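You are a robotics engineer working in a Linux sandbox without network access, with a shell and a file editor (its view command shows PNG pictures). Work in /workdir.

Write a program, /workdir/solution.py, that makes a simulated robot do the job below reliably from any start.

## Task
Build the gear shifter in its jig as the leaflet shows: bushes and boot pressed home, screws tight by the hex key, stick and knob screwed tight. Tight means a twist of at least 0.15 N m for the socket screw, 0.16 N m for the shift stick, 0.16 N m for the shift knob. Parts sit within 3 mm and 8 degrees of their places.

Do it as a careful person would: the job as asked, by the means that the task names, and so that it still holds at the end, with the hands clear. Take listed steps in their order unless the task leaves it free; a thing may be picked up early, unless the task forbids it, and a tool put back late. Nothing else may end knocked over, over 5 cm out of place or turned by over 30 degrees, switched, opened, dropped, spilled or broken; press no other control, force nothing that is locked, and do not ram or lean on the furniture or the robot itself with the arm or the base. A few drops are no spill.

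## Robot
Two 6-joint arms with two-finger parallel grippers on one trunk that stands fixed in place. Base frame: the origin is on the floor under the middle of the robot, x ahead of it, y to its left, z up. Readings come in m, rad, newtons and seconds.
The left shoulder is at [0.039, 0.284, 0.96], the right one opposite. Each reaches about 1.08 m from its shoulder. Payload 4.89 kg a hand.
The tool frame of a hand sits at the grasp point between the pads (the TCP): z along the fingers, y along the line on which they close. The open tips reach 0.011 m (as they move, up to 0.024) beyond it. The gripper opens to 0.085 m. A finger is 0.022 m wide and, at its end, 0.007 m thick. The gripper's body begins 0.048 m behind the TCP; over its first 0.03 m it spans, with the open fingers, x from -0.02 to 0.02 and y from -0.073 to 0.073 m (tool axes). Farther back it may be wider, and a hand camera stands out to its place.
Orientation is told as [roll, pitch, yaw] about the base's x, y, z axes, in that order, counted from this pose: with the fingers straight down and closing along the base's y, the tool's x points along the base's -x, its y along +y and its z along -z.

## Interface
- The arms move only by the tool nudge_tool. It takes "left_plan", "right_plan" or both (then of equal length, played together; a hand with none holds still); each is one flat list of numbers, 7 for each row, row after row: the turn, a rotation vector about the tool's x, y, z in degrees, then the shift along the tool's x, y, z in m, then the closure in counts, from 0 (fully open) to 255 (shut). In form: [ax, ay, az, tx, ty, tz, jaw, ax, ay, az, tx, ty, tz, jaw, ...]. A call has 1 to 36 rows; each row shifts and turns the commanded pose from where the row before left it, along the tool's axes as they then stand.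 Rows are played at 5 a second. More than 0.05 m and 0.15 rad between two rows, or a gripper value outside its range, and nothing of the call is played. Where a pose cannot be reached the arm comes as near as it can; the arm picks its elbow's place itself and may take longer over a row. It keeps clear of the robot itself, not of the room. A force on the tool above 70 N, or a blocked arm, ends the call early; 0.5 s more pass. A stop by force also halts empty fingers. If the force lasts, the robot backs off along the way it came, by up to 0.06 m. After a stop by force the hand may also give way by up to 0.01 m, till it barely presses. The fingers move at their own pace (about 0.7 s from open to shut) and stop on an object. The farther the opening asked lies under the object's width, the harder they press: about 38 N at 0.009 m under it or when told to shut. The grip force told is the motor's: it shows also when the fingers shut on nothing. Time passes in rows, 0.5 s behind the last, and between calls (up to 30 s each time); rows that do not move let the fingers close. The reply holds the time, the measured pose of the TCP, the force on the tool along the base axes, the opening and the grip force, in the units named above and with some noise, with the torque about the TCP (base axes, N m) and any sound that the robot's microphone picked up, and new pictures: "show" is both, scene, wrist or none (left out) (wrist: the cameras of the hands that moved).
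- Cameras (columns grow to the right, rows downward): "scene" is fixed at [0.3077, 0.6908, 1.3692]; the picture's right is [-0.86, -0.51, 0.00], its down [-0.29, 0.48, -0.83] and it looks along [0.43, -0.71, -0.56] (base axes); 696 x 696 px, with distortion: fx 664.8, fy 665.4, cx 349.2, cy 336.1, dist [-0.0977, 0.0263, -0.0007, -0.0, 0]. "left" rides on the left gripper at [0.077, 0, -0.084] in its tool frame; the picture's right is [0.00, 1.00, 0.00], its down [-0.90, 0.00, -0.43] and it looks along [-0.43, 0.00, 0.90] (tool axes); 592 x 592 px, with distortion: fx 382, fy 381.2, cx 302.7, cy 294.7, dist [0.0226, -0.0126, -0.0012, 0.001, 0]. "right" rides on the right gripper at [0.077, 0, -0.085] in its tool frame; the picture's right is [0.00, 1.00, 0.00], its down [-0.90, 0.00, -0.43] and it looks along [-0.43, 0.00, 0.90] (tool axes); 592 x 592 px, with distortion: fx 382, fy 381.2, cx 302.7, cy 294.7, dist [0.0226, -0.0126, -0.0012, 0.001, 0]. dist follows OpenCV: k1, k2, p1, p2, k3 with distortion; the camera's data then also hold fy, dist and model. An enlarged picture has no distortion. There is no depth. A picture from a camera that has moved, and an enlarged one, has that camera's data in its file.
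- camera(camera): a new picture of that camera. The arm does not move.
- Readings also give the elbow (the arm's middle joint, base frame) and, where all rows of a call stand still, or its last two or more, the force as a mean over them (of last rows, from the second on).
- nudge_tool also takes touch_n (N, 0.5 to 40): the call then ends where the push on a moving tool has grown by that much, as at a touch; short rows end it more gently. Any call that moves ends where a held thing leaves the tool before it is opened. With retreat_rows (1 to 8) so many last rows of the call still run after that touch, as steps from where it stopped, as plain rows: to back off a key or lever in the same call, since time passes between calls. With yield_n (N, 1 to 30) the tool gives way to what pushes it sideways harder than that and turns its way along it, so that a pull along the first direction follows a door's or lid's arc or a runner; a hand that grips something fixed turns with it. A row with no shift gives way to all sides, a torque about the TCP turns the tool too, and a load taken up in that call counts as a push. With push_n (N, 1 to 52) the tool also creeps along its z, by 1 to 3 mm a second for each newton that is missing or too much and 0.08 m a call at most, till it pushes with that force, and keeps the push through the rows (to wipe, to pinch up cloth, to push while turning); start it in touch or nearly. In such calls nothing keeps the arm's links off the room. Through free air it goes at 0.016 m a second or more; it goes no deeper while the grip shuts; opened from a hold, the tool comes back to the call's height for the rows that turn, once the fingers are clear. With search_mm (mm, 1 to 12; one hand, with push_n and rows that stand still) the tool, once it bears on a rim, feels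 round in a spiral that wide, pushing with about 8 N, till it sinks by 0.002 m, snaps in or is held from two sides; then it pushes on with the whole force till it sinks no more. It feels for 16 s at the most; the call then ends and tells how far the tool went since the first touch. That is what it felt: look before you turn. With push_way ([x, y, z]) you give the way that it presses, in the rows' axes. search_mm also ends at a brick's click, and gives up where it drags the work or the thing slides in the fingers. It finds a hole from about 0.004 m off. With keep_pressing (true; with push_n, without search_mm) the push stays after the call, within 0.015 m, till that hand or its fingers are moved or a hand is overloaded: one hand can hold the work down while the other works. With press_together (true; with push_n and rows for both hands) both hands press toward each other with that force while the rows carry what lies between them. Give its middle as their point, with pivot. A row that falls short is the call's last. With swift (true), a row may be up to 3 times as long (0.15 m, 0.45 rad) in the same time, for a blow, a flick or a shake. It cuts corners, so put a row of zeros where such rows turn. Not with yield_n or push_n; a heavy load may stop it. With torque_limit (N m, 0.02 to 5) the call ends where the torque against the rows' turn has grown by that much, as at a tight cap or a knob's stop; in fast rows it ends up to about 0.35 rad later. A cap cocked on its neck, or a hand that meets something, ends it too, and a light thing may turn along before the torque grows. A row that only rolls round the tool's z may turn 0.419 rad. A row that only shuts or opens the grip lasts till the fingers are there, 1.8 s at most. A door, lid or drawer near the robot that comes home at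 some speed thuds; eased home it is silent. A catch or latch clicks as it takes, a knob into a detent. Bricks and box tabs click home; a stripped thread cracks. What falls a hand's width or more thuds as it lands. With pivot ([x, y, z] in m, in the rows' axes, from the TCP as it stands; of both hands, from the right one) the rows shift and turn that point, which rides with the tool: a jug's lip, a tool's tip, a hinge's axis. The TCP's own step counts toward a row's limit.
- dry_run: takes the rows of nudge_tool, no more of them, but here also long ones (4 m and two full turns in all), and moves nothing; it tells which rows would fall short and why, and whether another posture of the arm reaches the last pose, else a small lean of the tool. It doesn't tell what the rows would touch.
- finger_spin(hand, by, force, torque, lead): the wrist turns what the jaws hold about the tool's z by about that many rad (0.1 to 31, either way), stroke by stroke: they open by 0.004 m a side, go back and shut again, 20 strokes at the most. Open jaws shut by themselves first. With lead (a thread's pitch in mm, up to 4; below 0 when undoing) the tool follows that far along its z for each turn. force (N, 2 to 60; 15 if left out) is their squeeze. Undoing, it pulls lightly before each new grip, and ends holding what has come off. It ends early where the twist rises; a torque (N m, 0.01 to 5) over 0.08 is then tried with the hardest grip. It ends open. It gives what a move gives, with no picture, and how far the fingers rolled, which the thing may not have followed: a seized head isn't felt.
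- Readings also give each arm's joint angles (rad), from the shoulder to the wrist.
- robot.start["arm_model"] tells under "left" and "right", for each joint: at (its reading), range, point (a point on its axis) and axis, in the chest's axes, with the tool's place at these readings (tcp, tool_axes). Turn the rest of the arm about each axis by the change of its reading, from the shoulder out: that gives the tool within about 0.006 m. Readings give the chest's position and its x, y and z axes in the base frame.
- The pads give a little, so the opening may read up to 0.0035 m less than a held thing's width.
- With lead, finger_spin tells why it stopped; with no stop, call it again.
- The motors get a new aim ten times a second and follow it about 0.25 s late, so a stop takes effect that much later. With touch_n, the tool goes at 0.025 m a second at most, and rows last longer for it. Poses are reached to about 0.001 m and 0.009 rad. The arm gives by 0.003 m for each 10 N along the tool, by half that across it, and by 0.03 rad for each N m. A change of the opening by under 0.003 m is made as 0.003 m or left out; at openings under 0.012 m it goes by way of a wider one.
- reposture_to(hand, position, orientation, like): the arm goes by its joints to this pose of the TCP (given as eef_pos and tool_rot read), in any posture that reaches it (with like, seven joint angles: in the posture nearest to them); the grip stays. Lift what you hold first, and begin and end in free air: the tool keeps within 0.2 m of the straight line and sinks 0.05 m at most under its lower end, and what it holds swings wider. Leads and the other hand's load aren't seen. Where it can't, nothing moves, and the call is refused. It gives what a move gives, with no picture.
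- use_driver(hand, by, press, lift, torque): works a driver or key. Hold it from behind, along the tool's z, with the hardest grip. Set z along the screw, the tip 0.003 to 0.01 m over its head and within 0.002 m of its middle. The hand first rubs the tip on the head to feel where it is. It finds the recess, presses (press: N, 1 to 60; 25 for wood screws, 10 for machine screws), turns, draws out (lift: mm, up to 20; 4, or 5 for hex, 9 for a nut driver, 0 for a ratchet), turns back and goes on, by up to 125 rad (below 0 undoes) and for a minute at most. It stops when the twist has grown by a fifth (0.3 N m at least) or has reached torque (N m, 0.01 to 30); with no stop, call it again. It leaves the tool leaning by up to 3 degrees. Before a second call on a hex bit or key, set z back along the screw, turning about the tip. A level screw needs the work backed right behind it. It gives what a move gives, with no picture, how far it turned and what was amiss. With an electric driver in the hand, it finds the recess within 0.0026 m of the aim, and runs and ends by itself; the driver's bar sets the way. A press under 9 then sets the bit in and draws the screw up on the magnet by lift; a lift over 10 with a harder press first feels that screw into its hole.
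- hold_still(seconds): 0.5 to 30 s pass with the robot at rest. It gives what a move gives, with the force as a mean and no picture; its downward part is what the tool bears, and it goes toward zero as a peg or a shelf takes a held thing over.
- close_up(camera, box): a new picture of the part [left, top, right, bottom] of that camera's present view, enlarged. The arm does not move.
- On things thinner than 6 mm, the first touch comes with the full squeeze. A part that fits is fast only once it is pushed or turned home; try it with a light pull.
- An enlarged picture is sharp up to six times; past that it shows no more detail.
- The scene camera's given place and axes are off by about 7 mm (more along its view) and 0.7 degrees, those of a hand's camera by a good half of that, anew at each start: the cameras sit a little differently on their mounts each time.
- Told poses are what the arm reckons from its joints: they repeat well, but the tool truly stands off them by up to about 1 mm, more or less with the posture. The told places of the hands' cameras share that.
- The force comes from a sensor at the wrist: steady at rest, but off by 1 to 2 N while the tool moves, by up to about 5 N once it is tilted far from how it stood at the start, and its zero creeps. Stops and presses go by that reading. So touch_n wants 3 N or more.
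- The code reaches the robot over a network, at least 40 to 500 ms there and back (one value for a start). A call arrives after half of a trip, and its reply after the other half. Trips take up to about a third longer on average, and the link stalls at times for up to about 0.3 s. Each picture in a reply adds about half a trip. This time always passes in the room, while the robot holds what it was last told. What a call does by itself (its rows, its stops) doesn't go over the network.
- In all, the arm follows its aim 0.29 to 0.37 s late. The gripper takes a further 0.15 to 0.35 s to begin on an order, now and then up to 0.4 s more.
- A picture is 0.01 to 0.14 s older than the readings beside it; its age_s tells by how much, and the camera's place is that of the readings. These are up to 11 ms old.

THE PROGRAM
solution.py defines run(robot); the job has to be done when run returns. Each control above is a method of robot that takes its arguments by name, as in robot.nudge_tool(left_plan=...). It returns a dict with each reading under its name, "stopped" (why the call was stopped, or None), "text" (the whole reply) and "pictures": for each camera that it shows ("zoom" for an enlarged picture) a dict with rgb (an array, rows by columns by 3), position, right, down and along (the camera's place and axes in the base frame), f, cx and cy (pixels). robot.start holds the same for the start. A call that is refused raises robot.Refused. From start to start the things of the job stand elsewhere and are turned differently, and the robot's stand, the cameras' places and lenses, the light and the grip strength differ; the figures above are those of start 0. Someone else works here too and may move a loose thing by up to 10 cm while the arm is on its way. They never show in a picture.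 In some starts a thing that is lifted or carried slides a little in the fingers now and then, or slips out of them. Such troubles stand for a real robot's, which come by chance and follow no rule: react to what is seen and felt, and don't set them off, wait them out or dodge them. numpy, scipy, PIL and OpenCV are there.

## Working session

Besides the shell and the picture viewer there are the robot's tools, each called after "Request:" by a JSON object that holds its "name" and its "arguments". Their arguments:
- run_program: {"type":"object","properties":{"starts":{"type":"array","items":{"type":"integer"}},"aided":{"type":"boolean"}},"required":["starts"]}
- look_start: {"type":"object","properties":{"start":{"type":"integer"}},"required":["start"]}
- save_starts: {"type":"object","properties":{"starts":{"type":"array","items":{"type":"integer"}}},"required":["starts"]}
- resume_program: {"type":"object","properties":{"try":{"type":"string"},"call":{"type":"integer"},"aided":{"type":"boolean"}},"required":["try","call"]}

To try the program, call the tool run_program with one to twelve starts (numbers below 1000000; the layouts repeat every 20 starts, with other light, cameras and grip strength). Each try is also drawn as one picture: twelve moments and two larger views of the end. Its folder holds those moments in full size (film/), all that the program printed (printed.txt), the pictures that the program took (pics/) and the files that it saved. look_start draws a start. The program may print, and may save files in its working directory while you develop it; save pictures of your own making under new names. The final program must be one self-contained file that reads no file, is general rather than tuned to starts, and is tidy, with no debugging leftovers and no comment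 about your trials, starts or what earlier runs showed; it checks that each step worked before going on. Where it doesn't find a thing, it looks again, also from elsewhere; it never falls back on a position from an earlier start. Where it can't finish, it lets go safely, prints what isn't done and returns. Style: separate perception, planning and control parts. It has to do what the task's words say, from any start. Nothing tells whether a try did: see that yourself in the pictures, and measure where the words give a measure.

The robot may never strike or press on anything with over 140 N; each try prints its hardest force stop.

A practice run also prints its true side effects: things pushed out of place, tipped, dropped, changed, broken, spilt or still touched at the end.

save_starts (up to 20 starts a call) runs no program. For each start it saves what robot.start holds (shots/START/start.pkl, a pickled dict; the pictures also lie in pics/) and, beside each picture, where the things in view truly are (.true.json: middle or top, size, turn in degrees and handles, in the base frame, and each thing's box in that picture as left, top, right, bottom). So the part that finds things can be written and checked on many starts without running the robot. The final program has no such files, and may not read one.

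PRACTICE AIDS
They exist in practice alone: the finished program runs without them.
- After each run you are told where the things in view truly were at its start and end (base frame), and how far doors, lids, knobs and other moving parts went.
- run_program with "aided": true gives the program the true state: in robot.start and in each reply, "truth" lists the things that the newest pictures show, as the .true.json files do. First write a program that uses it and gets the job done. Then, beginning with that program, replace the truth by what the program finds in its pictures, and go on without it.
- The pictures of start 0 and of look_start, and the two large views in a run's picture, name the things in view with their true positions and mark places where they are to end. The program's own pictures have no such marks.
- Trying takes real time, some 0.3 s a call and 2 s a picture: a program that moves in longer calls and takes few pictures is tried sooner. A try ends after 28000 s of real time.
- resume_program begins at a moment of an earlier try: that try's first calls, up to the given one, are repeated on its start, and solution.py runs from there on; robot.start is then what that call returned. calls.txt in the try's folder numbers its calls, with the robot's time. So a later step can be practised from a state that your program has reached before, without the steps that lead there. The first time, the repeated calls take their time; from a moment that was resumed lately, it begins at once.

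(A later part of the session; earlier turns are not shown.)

```bash
cd /workdir; wc -l src/*.py; cat /tmp/a.txt; ps aux | grep python | head
```

```text
    96 src/10_geometry.py
   365 src/20_shapes.py
   562 src/30_perception.py
   446 src/40_planning.py
   300 src/50_control.py
   728 src/60_job.py
  2497 total
screw  4.4s each {'ok sc>86': 7, 'ok ': 11, 'FAIL ': 2}
    L15 [ 855. -108.] z740 yaw171  | L18 [963. -34.] z756 yaw49 
pin  9.9s each {'ok pi>90': 8, 'ok ': 8, 'FAIL ': 4}
    L15 [849. -84.] z748 yaw171  | L2 [ 806. -226.] z774 yaw100 wall | L5 [ 714. -103.] z740 yaw174 wall | L10 [ 943. -244.] z774 yaw-148 wall
lever  3.0s each {'ok ': 14, 'FAIL ': 3, 'ok le>96': 3}
    L10 [1046. -100.] z740 yaw82 wall | L7 [789.  30.] z760 yaw-68  | L7 [ 789. -291.] z774 yaw74 
stick  1.6s each {'ok st>94': 3, 'ok ': 14, 'FAIL ': 3}
    L16 [ 845. -197.] z740 yaw-20 wall | L18 [1008. -164.] z774 yaw-72  | L18 [1014. -177.] z774 yaw83 
key  1.1s each {'ok ': 18, 'ok ke>88': 2}
    
agent     7395  0.0  0.0   4320  2688 ?        S    15:59   0:00 grep python
```

```bash
cd /workdir; cat src/10_geometry.py src/20_shapes.py
```

```text
"""Builds the gear shifter in its jig, step by step as the leaflet shows.

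The file has five parts: geometry, the shapes of the things, perception, planning, control,
and at the end the job that ties them together. Lengths are in m, except in the tables of
shapes, which are in mm. A pose is a 4 x 4 matrix; a thing's origin is the middle of its foot.
"""
import copy
import functools
import itertools
from typing import NamedTuple

import cv2
import numpy as np
from scipy.optimize import least_squares
from scipy.spatial import ConvexHull
from scipy.spatial.transform import Rotation

cv2.setNumThreads(1)

# ======================================================================================
# Geometry
# ======================================================================================

MM = 0.001
DEG = np.pi / 180
UP = np.array([0.0, 0.0, 1.0])
FINGERS_DOWN = np.diag([-1.0, 1.0, -1.0])


class Trouble(Exception):
    """A step that could not be done."""


def make_pose(place=(0, 0, 0), axes=None):
    pose = np.eye(4)
    pose[:3, 3] = place
    if axes is not None:
        pose[:3, :3] = axes
    return pose


def turn(vector):
    return Rotation.from_rotvec(vector).as_matrix()


def turn_vector(axes):
    return Rotation.from_matrix(axes).as_rotvec()


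def upright(place, yaw=0.0):
    c, s = np.cos(yaw), np.sin(yaw)
    return make_pose(place, [[c, -s, 0], [s, c, 0], [0, 0, 1]])


def inverse(pose):
    return make_pose(-pose[:3, :3].T @ pose[:3, 3], pose[:3, :3].T)


def apply(pose, points):
    return np.asarray(points) @ pose[:3, :3].T + pose[:3, 3]


def shifted(pose, shift):
    return make_pose(pose[:3, 3] + shift, pose[:3, :3])


def turned_about(pose, point, vector):
    axes = turn(vector)
    return make_pose(point + axes @ (pose[:3, 3] - point), axes @ pose[:3, :3])


def unit(vector):
    return vector / np.maximum(np.linalg.norm(vector, axis=-1, keepdims=True), 1e-12)


def wrap(angle, period=2 * np.pi):
    return (angle + period / 2) % period - period / 2


def yaw_of(pose):
    return np.arctan2(pose[1, 0], pose[0, 0])


def tilt_of(pose):
    return np.arccos(np.clip(pose[2, 2], -1, 1))


def tool_pose(place, angles):
    """The pose for a TCP place and the robot's roll, pitch and yaw."""
    return make_pose(place, Rotation.from_euler("xyz", angles).as_matrix() @ FINGERS_DOWN)


def tool_angles(pose):
    return Rotation.from_matrix(pose[:3, :3] @ FINGERS_DOWN).as_euler("xyz")


# ======================================================================================
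# The shapes of the things
# ======================================================================================


class Solid:
    """A convex piece of a thing: it hides what lies behind it and stands in the hand's way."""

    def __init__(self, corners):
        self.corners = np.asarray(corners, float) * MM
        self.planes = np.unique(ConvexHull(self.corners).equations.round(7), axis=0)
        self.middle = (self.corners.min(0) + self.corners.max(0)) / 2
        self.radius = np.linalg.norm(self.corners - self.middle, axis=1).max()

    def hides(self, points, eye, growth):
        sight = eye - points
        along = np.clip(((self.middle - points) * sight).sum(1) / (sight * sight).sum(1), 0, 1)
        near = np.linalg.norm(points + along[:, None] * sight - self.middle, axis=1) < self.radius + growth
        if near.any():
            gap = growth - points[near] @ self.planes[:, :3].T - self.planes[:, 3]
            rate = sight[near] @ self.planes[:, :3].T
            crossing = gap / np.where(np.abs(rate) < 1e-12, 1e-12, rate)
            enters = np.where(rate <= -1e-12, crossing, 0).max(1)
            leaves = np.where(rate > -1e-12, crossing, 1).min(1)
            near[near] = enters < leaves
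        return near


def ring_points(radius, z, count, x=0.0, y=0.0):
    angle = (np.arange(count) + 0.5) * 2 * np.pi / count
    return np.stack([x + radius * np.cos(angle), y + radius * np.sin(angle), np.full(count, float(z))], 1)


def box_corners(xs, ys, zs):
    return np.array([(x, y, z) for x in xs for y in ys for z in zs], float)


class Shape:
    """The edges that a camera sees of a thing, and the solids that it fills. Built in mm."""

    SPACING = 1.6

    def __init__(self, paint, period=0, tilts=()):
        """period: the turn in degrees after which it looks the same again; 0 for a round thing.

        tilts: the turns in degrees about its x axis at which it comes to rest when it falls over.
        """
        self.paint, self.period, self.tilts = paint, period * DEG, tilts
        self.solids, self.cones, self.pebbles = [], [], []
        self.edges = np.zeros((0, 7))

    def add_edges(self, points, tangents, sunk):
        """Each row: a point, its edge's direction, and how deep it lies in a hole."""
        rows = np.column_stack([points * MM, tangents, np.full(len(points), sunk * MM)])
        self.edges = np.vstack([self.edges, rows])
        return self

    def circle(self, radius, z, x=0.0, y=0.0, sunk=0.0):
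        count = int(np.clip(2 * np.pi * radius / self.SPACING, 14, 44))
        return self.add_edges(ring_points(radius, z, count, x, y), np.cross(UP, ring_points(1, 0, count)), sunk)

    def line(self, start, end, sunk=0.0):
        start, way = np.array(start, float), np.subtract(end, start)
        count = int(np.clip(np.linalg.norm(way) / self.SPACING, 6, 20))
        share = (np.arange(count)[:, None] + 0.5) / count
        return self.add_edges(start + share * way, np.tile(unit(way), (count, 1)), sunk)

    def rectangle(self, half_x, half_y, z, corner, x=0.0, y=0.0, sunk=0.0):
        for side in (-1, 1):
            self.line((x - half_x + corner, y + side * half_y, z), (x + half_x - corner, y + side * half_y, z), sunk)
            self.line((x + side * half_x, y - half_y + corner, z), (x + side * half_x, y + half_y - corner, z), sunk)
        return self

    def hexagon(self, flats, z, sunk=0.0):
        corners = ring_points(flats / np.sqrt(3), z, 6)
        for start, end in zip(corners, np.roll(corners, 1, axis=0)):
            self.line(start, end, sunk)
        return self

    def hex_bar(self, flats, length):
        corners = ring_points(flats / np.sqrt(3), 0, 6)
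        self.solids.append(Solid(np.vstack([corners, corners + length * UP])))
        for corner in corners:
            self.line(corner + UP, corner + 25 * UP).line(corner + 25 * UP, corner + length * UP)
        return self.hexagon(flats, 0)

    def hole(self, radius, z, x=0.0, y=0.0, chamfer=1.0):
        self.circle(radius + chamfer, z, x, y)
        return self.circle(radius, z - chamfer, x, y, sunk=chamfer) if chamfer else self

    def slab(self, half_x, half_y, low, high, corner, x=0.0, y=0.0, chamfer=0.0, foot=True):
        arcs = ring_points(corner, 0, 12)
        plan = arcs + np.sign(arcs) * [half_x - corner, half_y - corner, 0] + [x, y, 0]
        self.solids.append(Solid(np.vstack([plan + low * UP, plan + high * UP])))
        self.rectangle(half_x, half_y, high - chamfer, corner, x, y)
        if chamfer:
            self.rectangle(half_x - chamfer, half_y - chamfer, high, corner, x, y)
        return self.rectangle(half_x, half_y, low, corner, x, y) if foot else self

    def lathe(self, *profile, foot=True):
        """A round body from its outline of (radius, height), going up."""
        for radius, z in profile[0 if foot else 1:]:
            self.circle(radius, z)
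        for (r0, z0), (r1, z1) in zip(profile, profile[1:]):
            if z1 - z0 > 2:
                self.cones.append(np.array([r0, z0, r1, z1]) * MM)
            if z1 > z0:
                self.solids.append(Solid(np.vstack([ring_points(r0, z0, 16), ring_points(r1, z1, 16)])))
        return self

    def pebble(self, radius, z, core=(0, 0, 0)):
        """A ball, or with a core a box with rounded edges."""
        self.pebbles.append((radius * MM, z * MM * UP, np.array(core) * MM))
        skin = np.vstack([ring_points(np.cos(a), np.sin(a), 12) for a in np.linspace(-1.3, 1.3, 6)])
        self.solids.append(Solid(skin * radius + np.sign(skin) * core + z * UP))
        return self

    def six_holes(self, z, screw_radius, chamfer=1.0):
        for x, y in PIN_PLACES:
            self.hole(4.2, z, x, y, chamfer)
        for x, y in SCREW_PLACES:
            self.hole(screw_radius, z, x, y, chamfer)
        return self

    def corners(self):
        return np.vstack([solid.corners for solid in self.solids])

    def middle(self):
        return (self.corners.min(0) + self.corners.max(0)) / 2

    def height(self):
        return self.corners[:, 2].max()

    def spread(self):
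        return np.linalg.norm((self.corners - self.middle)[:, :2], axis=1).max()

    def holds(self, points, growth):
        """Whether any of the points lies in it, when it is grown by so much."""
        return any((points @ solid.planes[:, :3].T + solid.planes[:, 3]).max(1).min() < growth for solid in self.solids)

    def resting(self, axes):
        """The pose with these axes in which it touches a plane, with its middle over the origin."""
        foot = -axes @ self.middle
        foot[2] = -(self.corners @ axes.T)[:, 2].min()
        return make_pose(foot, axes)

    @property
    def rests(self):
        """The poses in which it can rest on a plane; the first is upright."""
        return [self.resting(turn([tilt * DEG, 0, 0])) for tilt in (0, *self.tilts)]

    def outline(self, eye):
        """The fixed edges and the silhouettes as they are from the eye, in the thing's axes."""
        rows = [self.edges]
        for r0, z0, r1, z1 in self.cones:
            cosine = (r0 + (eye[2] - z0) * (r1 - r0) / (z1 - z0)) / max(np.hypot(eye[0], eye[1]), 1e-9)
            share = np.linspace(0.1, 0.9, int(np.clip((z1 - z0) / (self.SPACING * MM), 3, 20)))[:, None]
            for side in (-1, 1) if abs(cosine) < 1 else ():
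                angle = np.arctan2(eye[1], eye[0]) + side * np.arccos(cosine)
                out = np.array([np.cos(angle), np.sin(angle), 0])
                way = out * (r1 - r0) + UP * (z1 - z0)
                rows.append(np.hstack([out * r0 + UP * z0 + share * way, 0 * share + unit(way), 0 * share]))
        for radius, middle, core in self.pebbles:
            sight = unit(eye - middle)
            across = unit(np.cross(sight, [1, 0.01, 0.02]))
            out = ring_points(1, 0, 40)[:, :2] @ [across, np.cross(sight, across)]
            centres = middle + np.sign(out) * core
            sights = eye - centres
            sine = radius / np.linalg.norm(sights, axis=1, keepdims=True)
            sights = unit(sights)
            out = unit(out - sights * (out * sights).sum(1, keepdims=True))
            rim = centres + radius * (out * np.sqrt(1 - sine ** 2) + sights * sine)
            rows.append(np.hstack([rim, np.cross(out, sights), 0 * sine]))
            share = np.linspace(0.05, 0.95, 20)[:, None]
            for start, way in zip(rim, np.roll(rim, -1, axis=0) - rim):
                if np.linalg.norm(way) > 20 * MM:
                    rows.append(np.hstack([start + share * way, 0 * share + unit(way), 0 * share]))
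        return np.vstack(rows)


PIN_PLACES = ((-32, 0), (32, 0))
SCREW_PLACES = ((-32, -17), (32, 17), (-32, 17), (32, -17))
BUSH_PLACES = ((-66, 0), (66, 0))
BENCH_HEIGHT = 0.74
JIG_HEIGHT = 41.5 * MM    # from the bench to the top of the base, which is the jig's origin
KEY_HANDLE_HEIGHT = 132 * MM

# What stands in the holder, and where its foot is in the holder's axes.
HOLDER_STOCK = (
    ("pin", (-137.5, 4, -30)), ("pin", (-102.5, 4, -30)), ("bush", (-127.5, -48, -11)), ("bush", (-77.5, -48, -11)),
    ("screw", (-52.5, 0, -30)), ("screw", (-17.5, 0, -30)), ("screw", (17.5, 0, -30)), ("screw", (52.5, 0, -30)),
    ("ring", (12.5, -48, 8)), ("stick", (-72.5, 60, 0)), ("knob", (-12.5, 58, 0)), ("key", (45.5, 60, -30)),
)
HOLDER_BORES = {"pin": 4.3, "screw": 4.3, "key": 3.9}


def jig_shape():
    shape = Shape("steel blue", 180).slab(122, 66, -42, -34, 8, foot=False)
    shape.solids += [Solid(box_corners((-55, 55), (-50, 50), (-34, -26))),
                     Solid(box_corners((-96, 96), (-22, 22), (-34, -26)))]
    shape.slab(85, 40, -34, -22, 14, chamfer=1, foot=False).slab(42, 28, -22, 0, 7, chamfer=0.8, foot=False)
    shape.six_holes(0, 4.1).hole(18.2, 0).rectangle(6.35, 3.85, -5, 0.5, sunk=5)
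    for x, y in BUSH_PLACES:
        shape.hole(9.1, -22, x, y)
    for x, y, z in box_corners((-110, 110), (-54, 54), (-28.5,)):
        shape.circle(2, z, x, y)
    return shape


def lever_shape():
    return tang_shape().pebble(13, 30).lathe((7, 41), (7, 88.2), (6.3, 89), (4.8, 89), (4.8, 99.2), (3, 101), foot=False)


def tang_shape():
    shape = Shape("metal", 180, tilts=(96,)).slab(6, 3.5, 0, 19, 0.3)
    for x, y, _ in box_corners((-6, 6), (-3.5, 3.5), (0,)):
        shape.line((x, y, 1), (x, y, 18))
    return shape


def holder_shape():
    shape = Shape("wood", 360).slab(120, 82, -34, 0, 8, x=-42.5, y=6).rectangle(6.5, 4, 0, 0.5, x=-130.5, y=60)
    for kind, (x, y, _) in HOLDER_STOCK:
        if kind in HOLDER_BORES:
            shape.circle(HOLDER_BORES[kind], 0, x, y)
    return shape


def leaflet_shape():
    """A sheet that slants back from its foot, which is its y axis."""
    shape = Shape("white", 360)
    shape.solids.append(Solid([(x, y, z) for y in (-212, 212) for x, z in ((-4, 0), (146, 262), (170, 0))]))
    return shape


SHAPES = {
    "jig": jig_shape(),
    "holder": holder_shape(),
    "pin": Shape("metal", tilts=(90,)).lathe((3, 0), (4, 1.3), (4, 44.7), (3, 46)),
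    "bush": Shape("yellow", tilts=(68, 180)).lathe((8, 0), (9, 1.5), (9, 11), (13, 11), (13, 20.2), (12.2, 21))
                                            .circle(4, 0).circle(4, 21),
    "cup": Shape("white", tilts=(90, 180)).lathe((18, 0), (18, 15)).circle(7.4, 0).circle(13.85, 15),
    "lever": lever_shape(),
    "tang": tang_shape(),
    "cap": Shape("blue", tilts=(90, 180)).lathe((18, 0), (18, 14.2), (17.2, 15)).circle(13.85, 0).circle(7.5, 15),
    "ring": Shape("brass").lathe((17, 0), (17, 5.3), (16.3, 6)).hole(7.5, 6, chamfer=0.7),
    "collar": Shape("red", 180, tilts=(90,)).slab(42, 28, 0, 31, 7, chamfer=0.8).six_holes(31, 4.4).hole(18.5, 31),
    "plate": Shape("metal", 180, tilts=(180,)).slab(42, 28, 0, 8, 7, chamfer=0.8).six_holes(8, 4.4).six_holes(0, 4.4, 0)
                                              .lathe((15, 8), (15, 12.8), (13.8, 14)).circle(7.5, 0).circle(10, 14),
    "screw": Shape("black", tilts=(86,)).lathe((3, 0), (3.9, 1), (3.9, 45), (6.5, 45), (6.5, 52.4), (5.9, 53)),
    "boot": Shape("black", tilts=(180,)).lathe((21, 0), (21, 9), (17, 12.5), (18.5, 15), (12.5, 17.5), (14.5, 21), (10.5, 25))
                                        .circle(15, 0).circle(7.6, 25),
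    "stick": Shape("black", tilts=(94,)).lathe((13, 0), (13, 20), (9, 28), (9, 72), (4.8, 72), (4.8, 83), (4, 84)),
    "knob": Shape("white").pebble(24, 22),
    "key": Shape("orange", 180, tilts=(88,)).hex_bar(6, 121).pebble(7, 132, core=(35, 2, 4)),
    "bore": Shape("black").lathe((3.9, 0), (3.9, 30)),
    "leaflet": leaflet_shape(),
    "wall": Shape("white").slab(100, 700, 0, 220, 1, x=100),
    "clutter": Shape("white").slab(350, 650, 0, 103, 1),
}

LOOSE_KINDS = ("collar", "cap", "cup", "boot", "plate", "lever")


class Thing:
    """A thing at a pose. What stands in it or on it (its riders) moves with it."""

    def __init__(self, kind, pose):
        self.kind, self.shape = kind, SHAPES[kind]
        self.local, self.carrier, self.riders = pose, None, []

    @property
    def pose(self):
        return self.local if self.carrier is None else self.carrier.pose @ self.local

    @pose.setter
    def pose(self, pose):
        self.local = pose if self.carrier is None else inverse(self.carrier.pose) @ pose

    @property
    def middle(self):
        return apply(self.pose, self.shape.middle)

    @property
    def top(self):
        return apply(self.pose, self.shape.height * UP)

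    def ride_on(self, carrier):
        pose = self.pose
        if self.carrier is not None:
            self.carrier.riders.remove(self)
        self.carrier = carrier
        if carrier is not None:
            carrier.riders.append(self)
        self.pose = pose

    def family(self):
        return [self] + self.riders


def stocked_holder(pose):
    holder = Thing("holder", pose)
    for kind, place in HOLDER_STOCK:
        Thing(kind, pose @ upright(np.array(place) * MM)).ride_on(holder)
    return holder


# The gripper, in its tool frame.
CAMERA_MOUNT = make_pose((0.077, 0, -0.0843), turn([0, -25.45 * DEG, 0]) @ turn([0, 0, 90 * DEG]))
FULL_OPENING = 85.1 * MM
PAD_HALF_WIDTH = 11 * MM


def fingertip(opening):
    """How far the fingertips reach beyond the TCP; they swing forward as they close."""
    return np.sqrt(57.5 ** 2 - (opening / MM / 2 - 5.6) ** 2) * MM - 33 * MM


@functools.lru_cache(maxsize=64)
def gripper_blocks(opening_mm):
    """The gripper as blocks of eight corners each, in mm; the first four are the fingers."""
    inner, tip = opening_mm / 2, fingertip(opening_mm * MM) / MM

    def prism(half_x, *plan):
        return np.array([(x, y, z) for x in (-half_x, half_x) for y, z in plan], float)

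    elbow = -72 - opening_mm / 4
    fingers = [prism(11, (inner, tip - 38), (inner, tip), (inner + 7.5, tip - 38), (inner + 7.5, tip)),
               prism(11, (inner + 7, tip - 40), (inner + 7, tip - 7), (inner + 14.5, tip - 40), (inner + 14.5, tip - 7))]
    links = [prism(14, (inner + 2, tip - 56), (inner + 2, tip - 38), (inner + 33, tip - 62), (inner + 33, tip - 47)),
             prism(13, (52, elbow - 6), (inner + 18, tip - 52), (72, elbow - 4), (inner + 33, tip - 50)),
             prism(20, (7, -86), (inner + 2, tip - 44), (20, -90), (inner + 18, tip - 50))]
    body = [prism(17, (-42, -90), (-20, -49), (42, -90), (20, -49)),
            box_corners((-36, 36), (-36, 36), (-200, -96)), box_corners((-58, 58), (-58, 58), (-290, -195)),
            box_corners((-56, -30), (-18, 18), (-128, -82)), box_corners((62, 100), (-16, 16), (-122, -82))]
    return [block * (1, side, 1) for block in fingers + links for side in (-1, 1)] + body


@functools.lru_cache(maxsize=64)
def gripper_solids(opening_mm):
    """The parts of the gripper that its own camera may have in view."""
    return [Solid(block) for block in gripper_blocks(opening_mm)[:11]]


@functools.lru_cache(maxsize=64)
def gripper_skin(opening_mm):
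    """Points all over the gripper, the closer together the nearer they are to the tips."""
    points = []
    for number, block in enumerate(gripper_blocks(opening_mm)):
        spacing = 5 if number < 4 else 10 if block[:, 2].max() > -90 else 30
        grid = block.reshape(2, 2, 2, 3)
        skin = np.ones((1, 1, 1), bool)
        for axis in range(3):
            count = int(np.linalg.norm(np.diff(grid, axis=axis), axis=-1).max() / spacing) + 2
            share = np.linspace(0, 1, count).reshape([-1 if a == axis else 1 for a in range(4)])
            grid = np.take(grid, [0], axis) * (1 - share) + np.take(grid, [1], axis) * share
            skin = skin & (share[..., 0] > 0) & (share[..., 0] < 1)
        points.append(grid[~skin])
    return np.vstack(points) * MM
```

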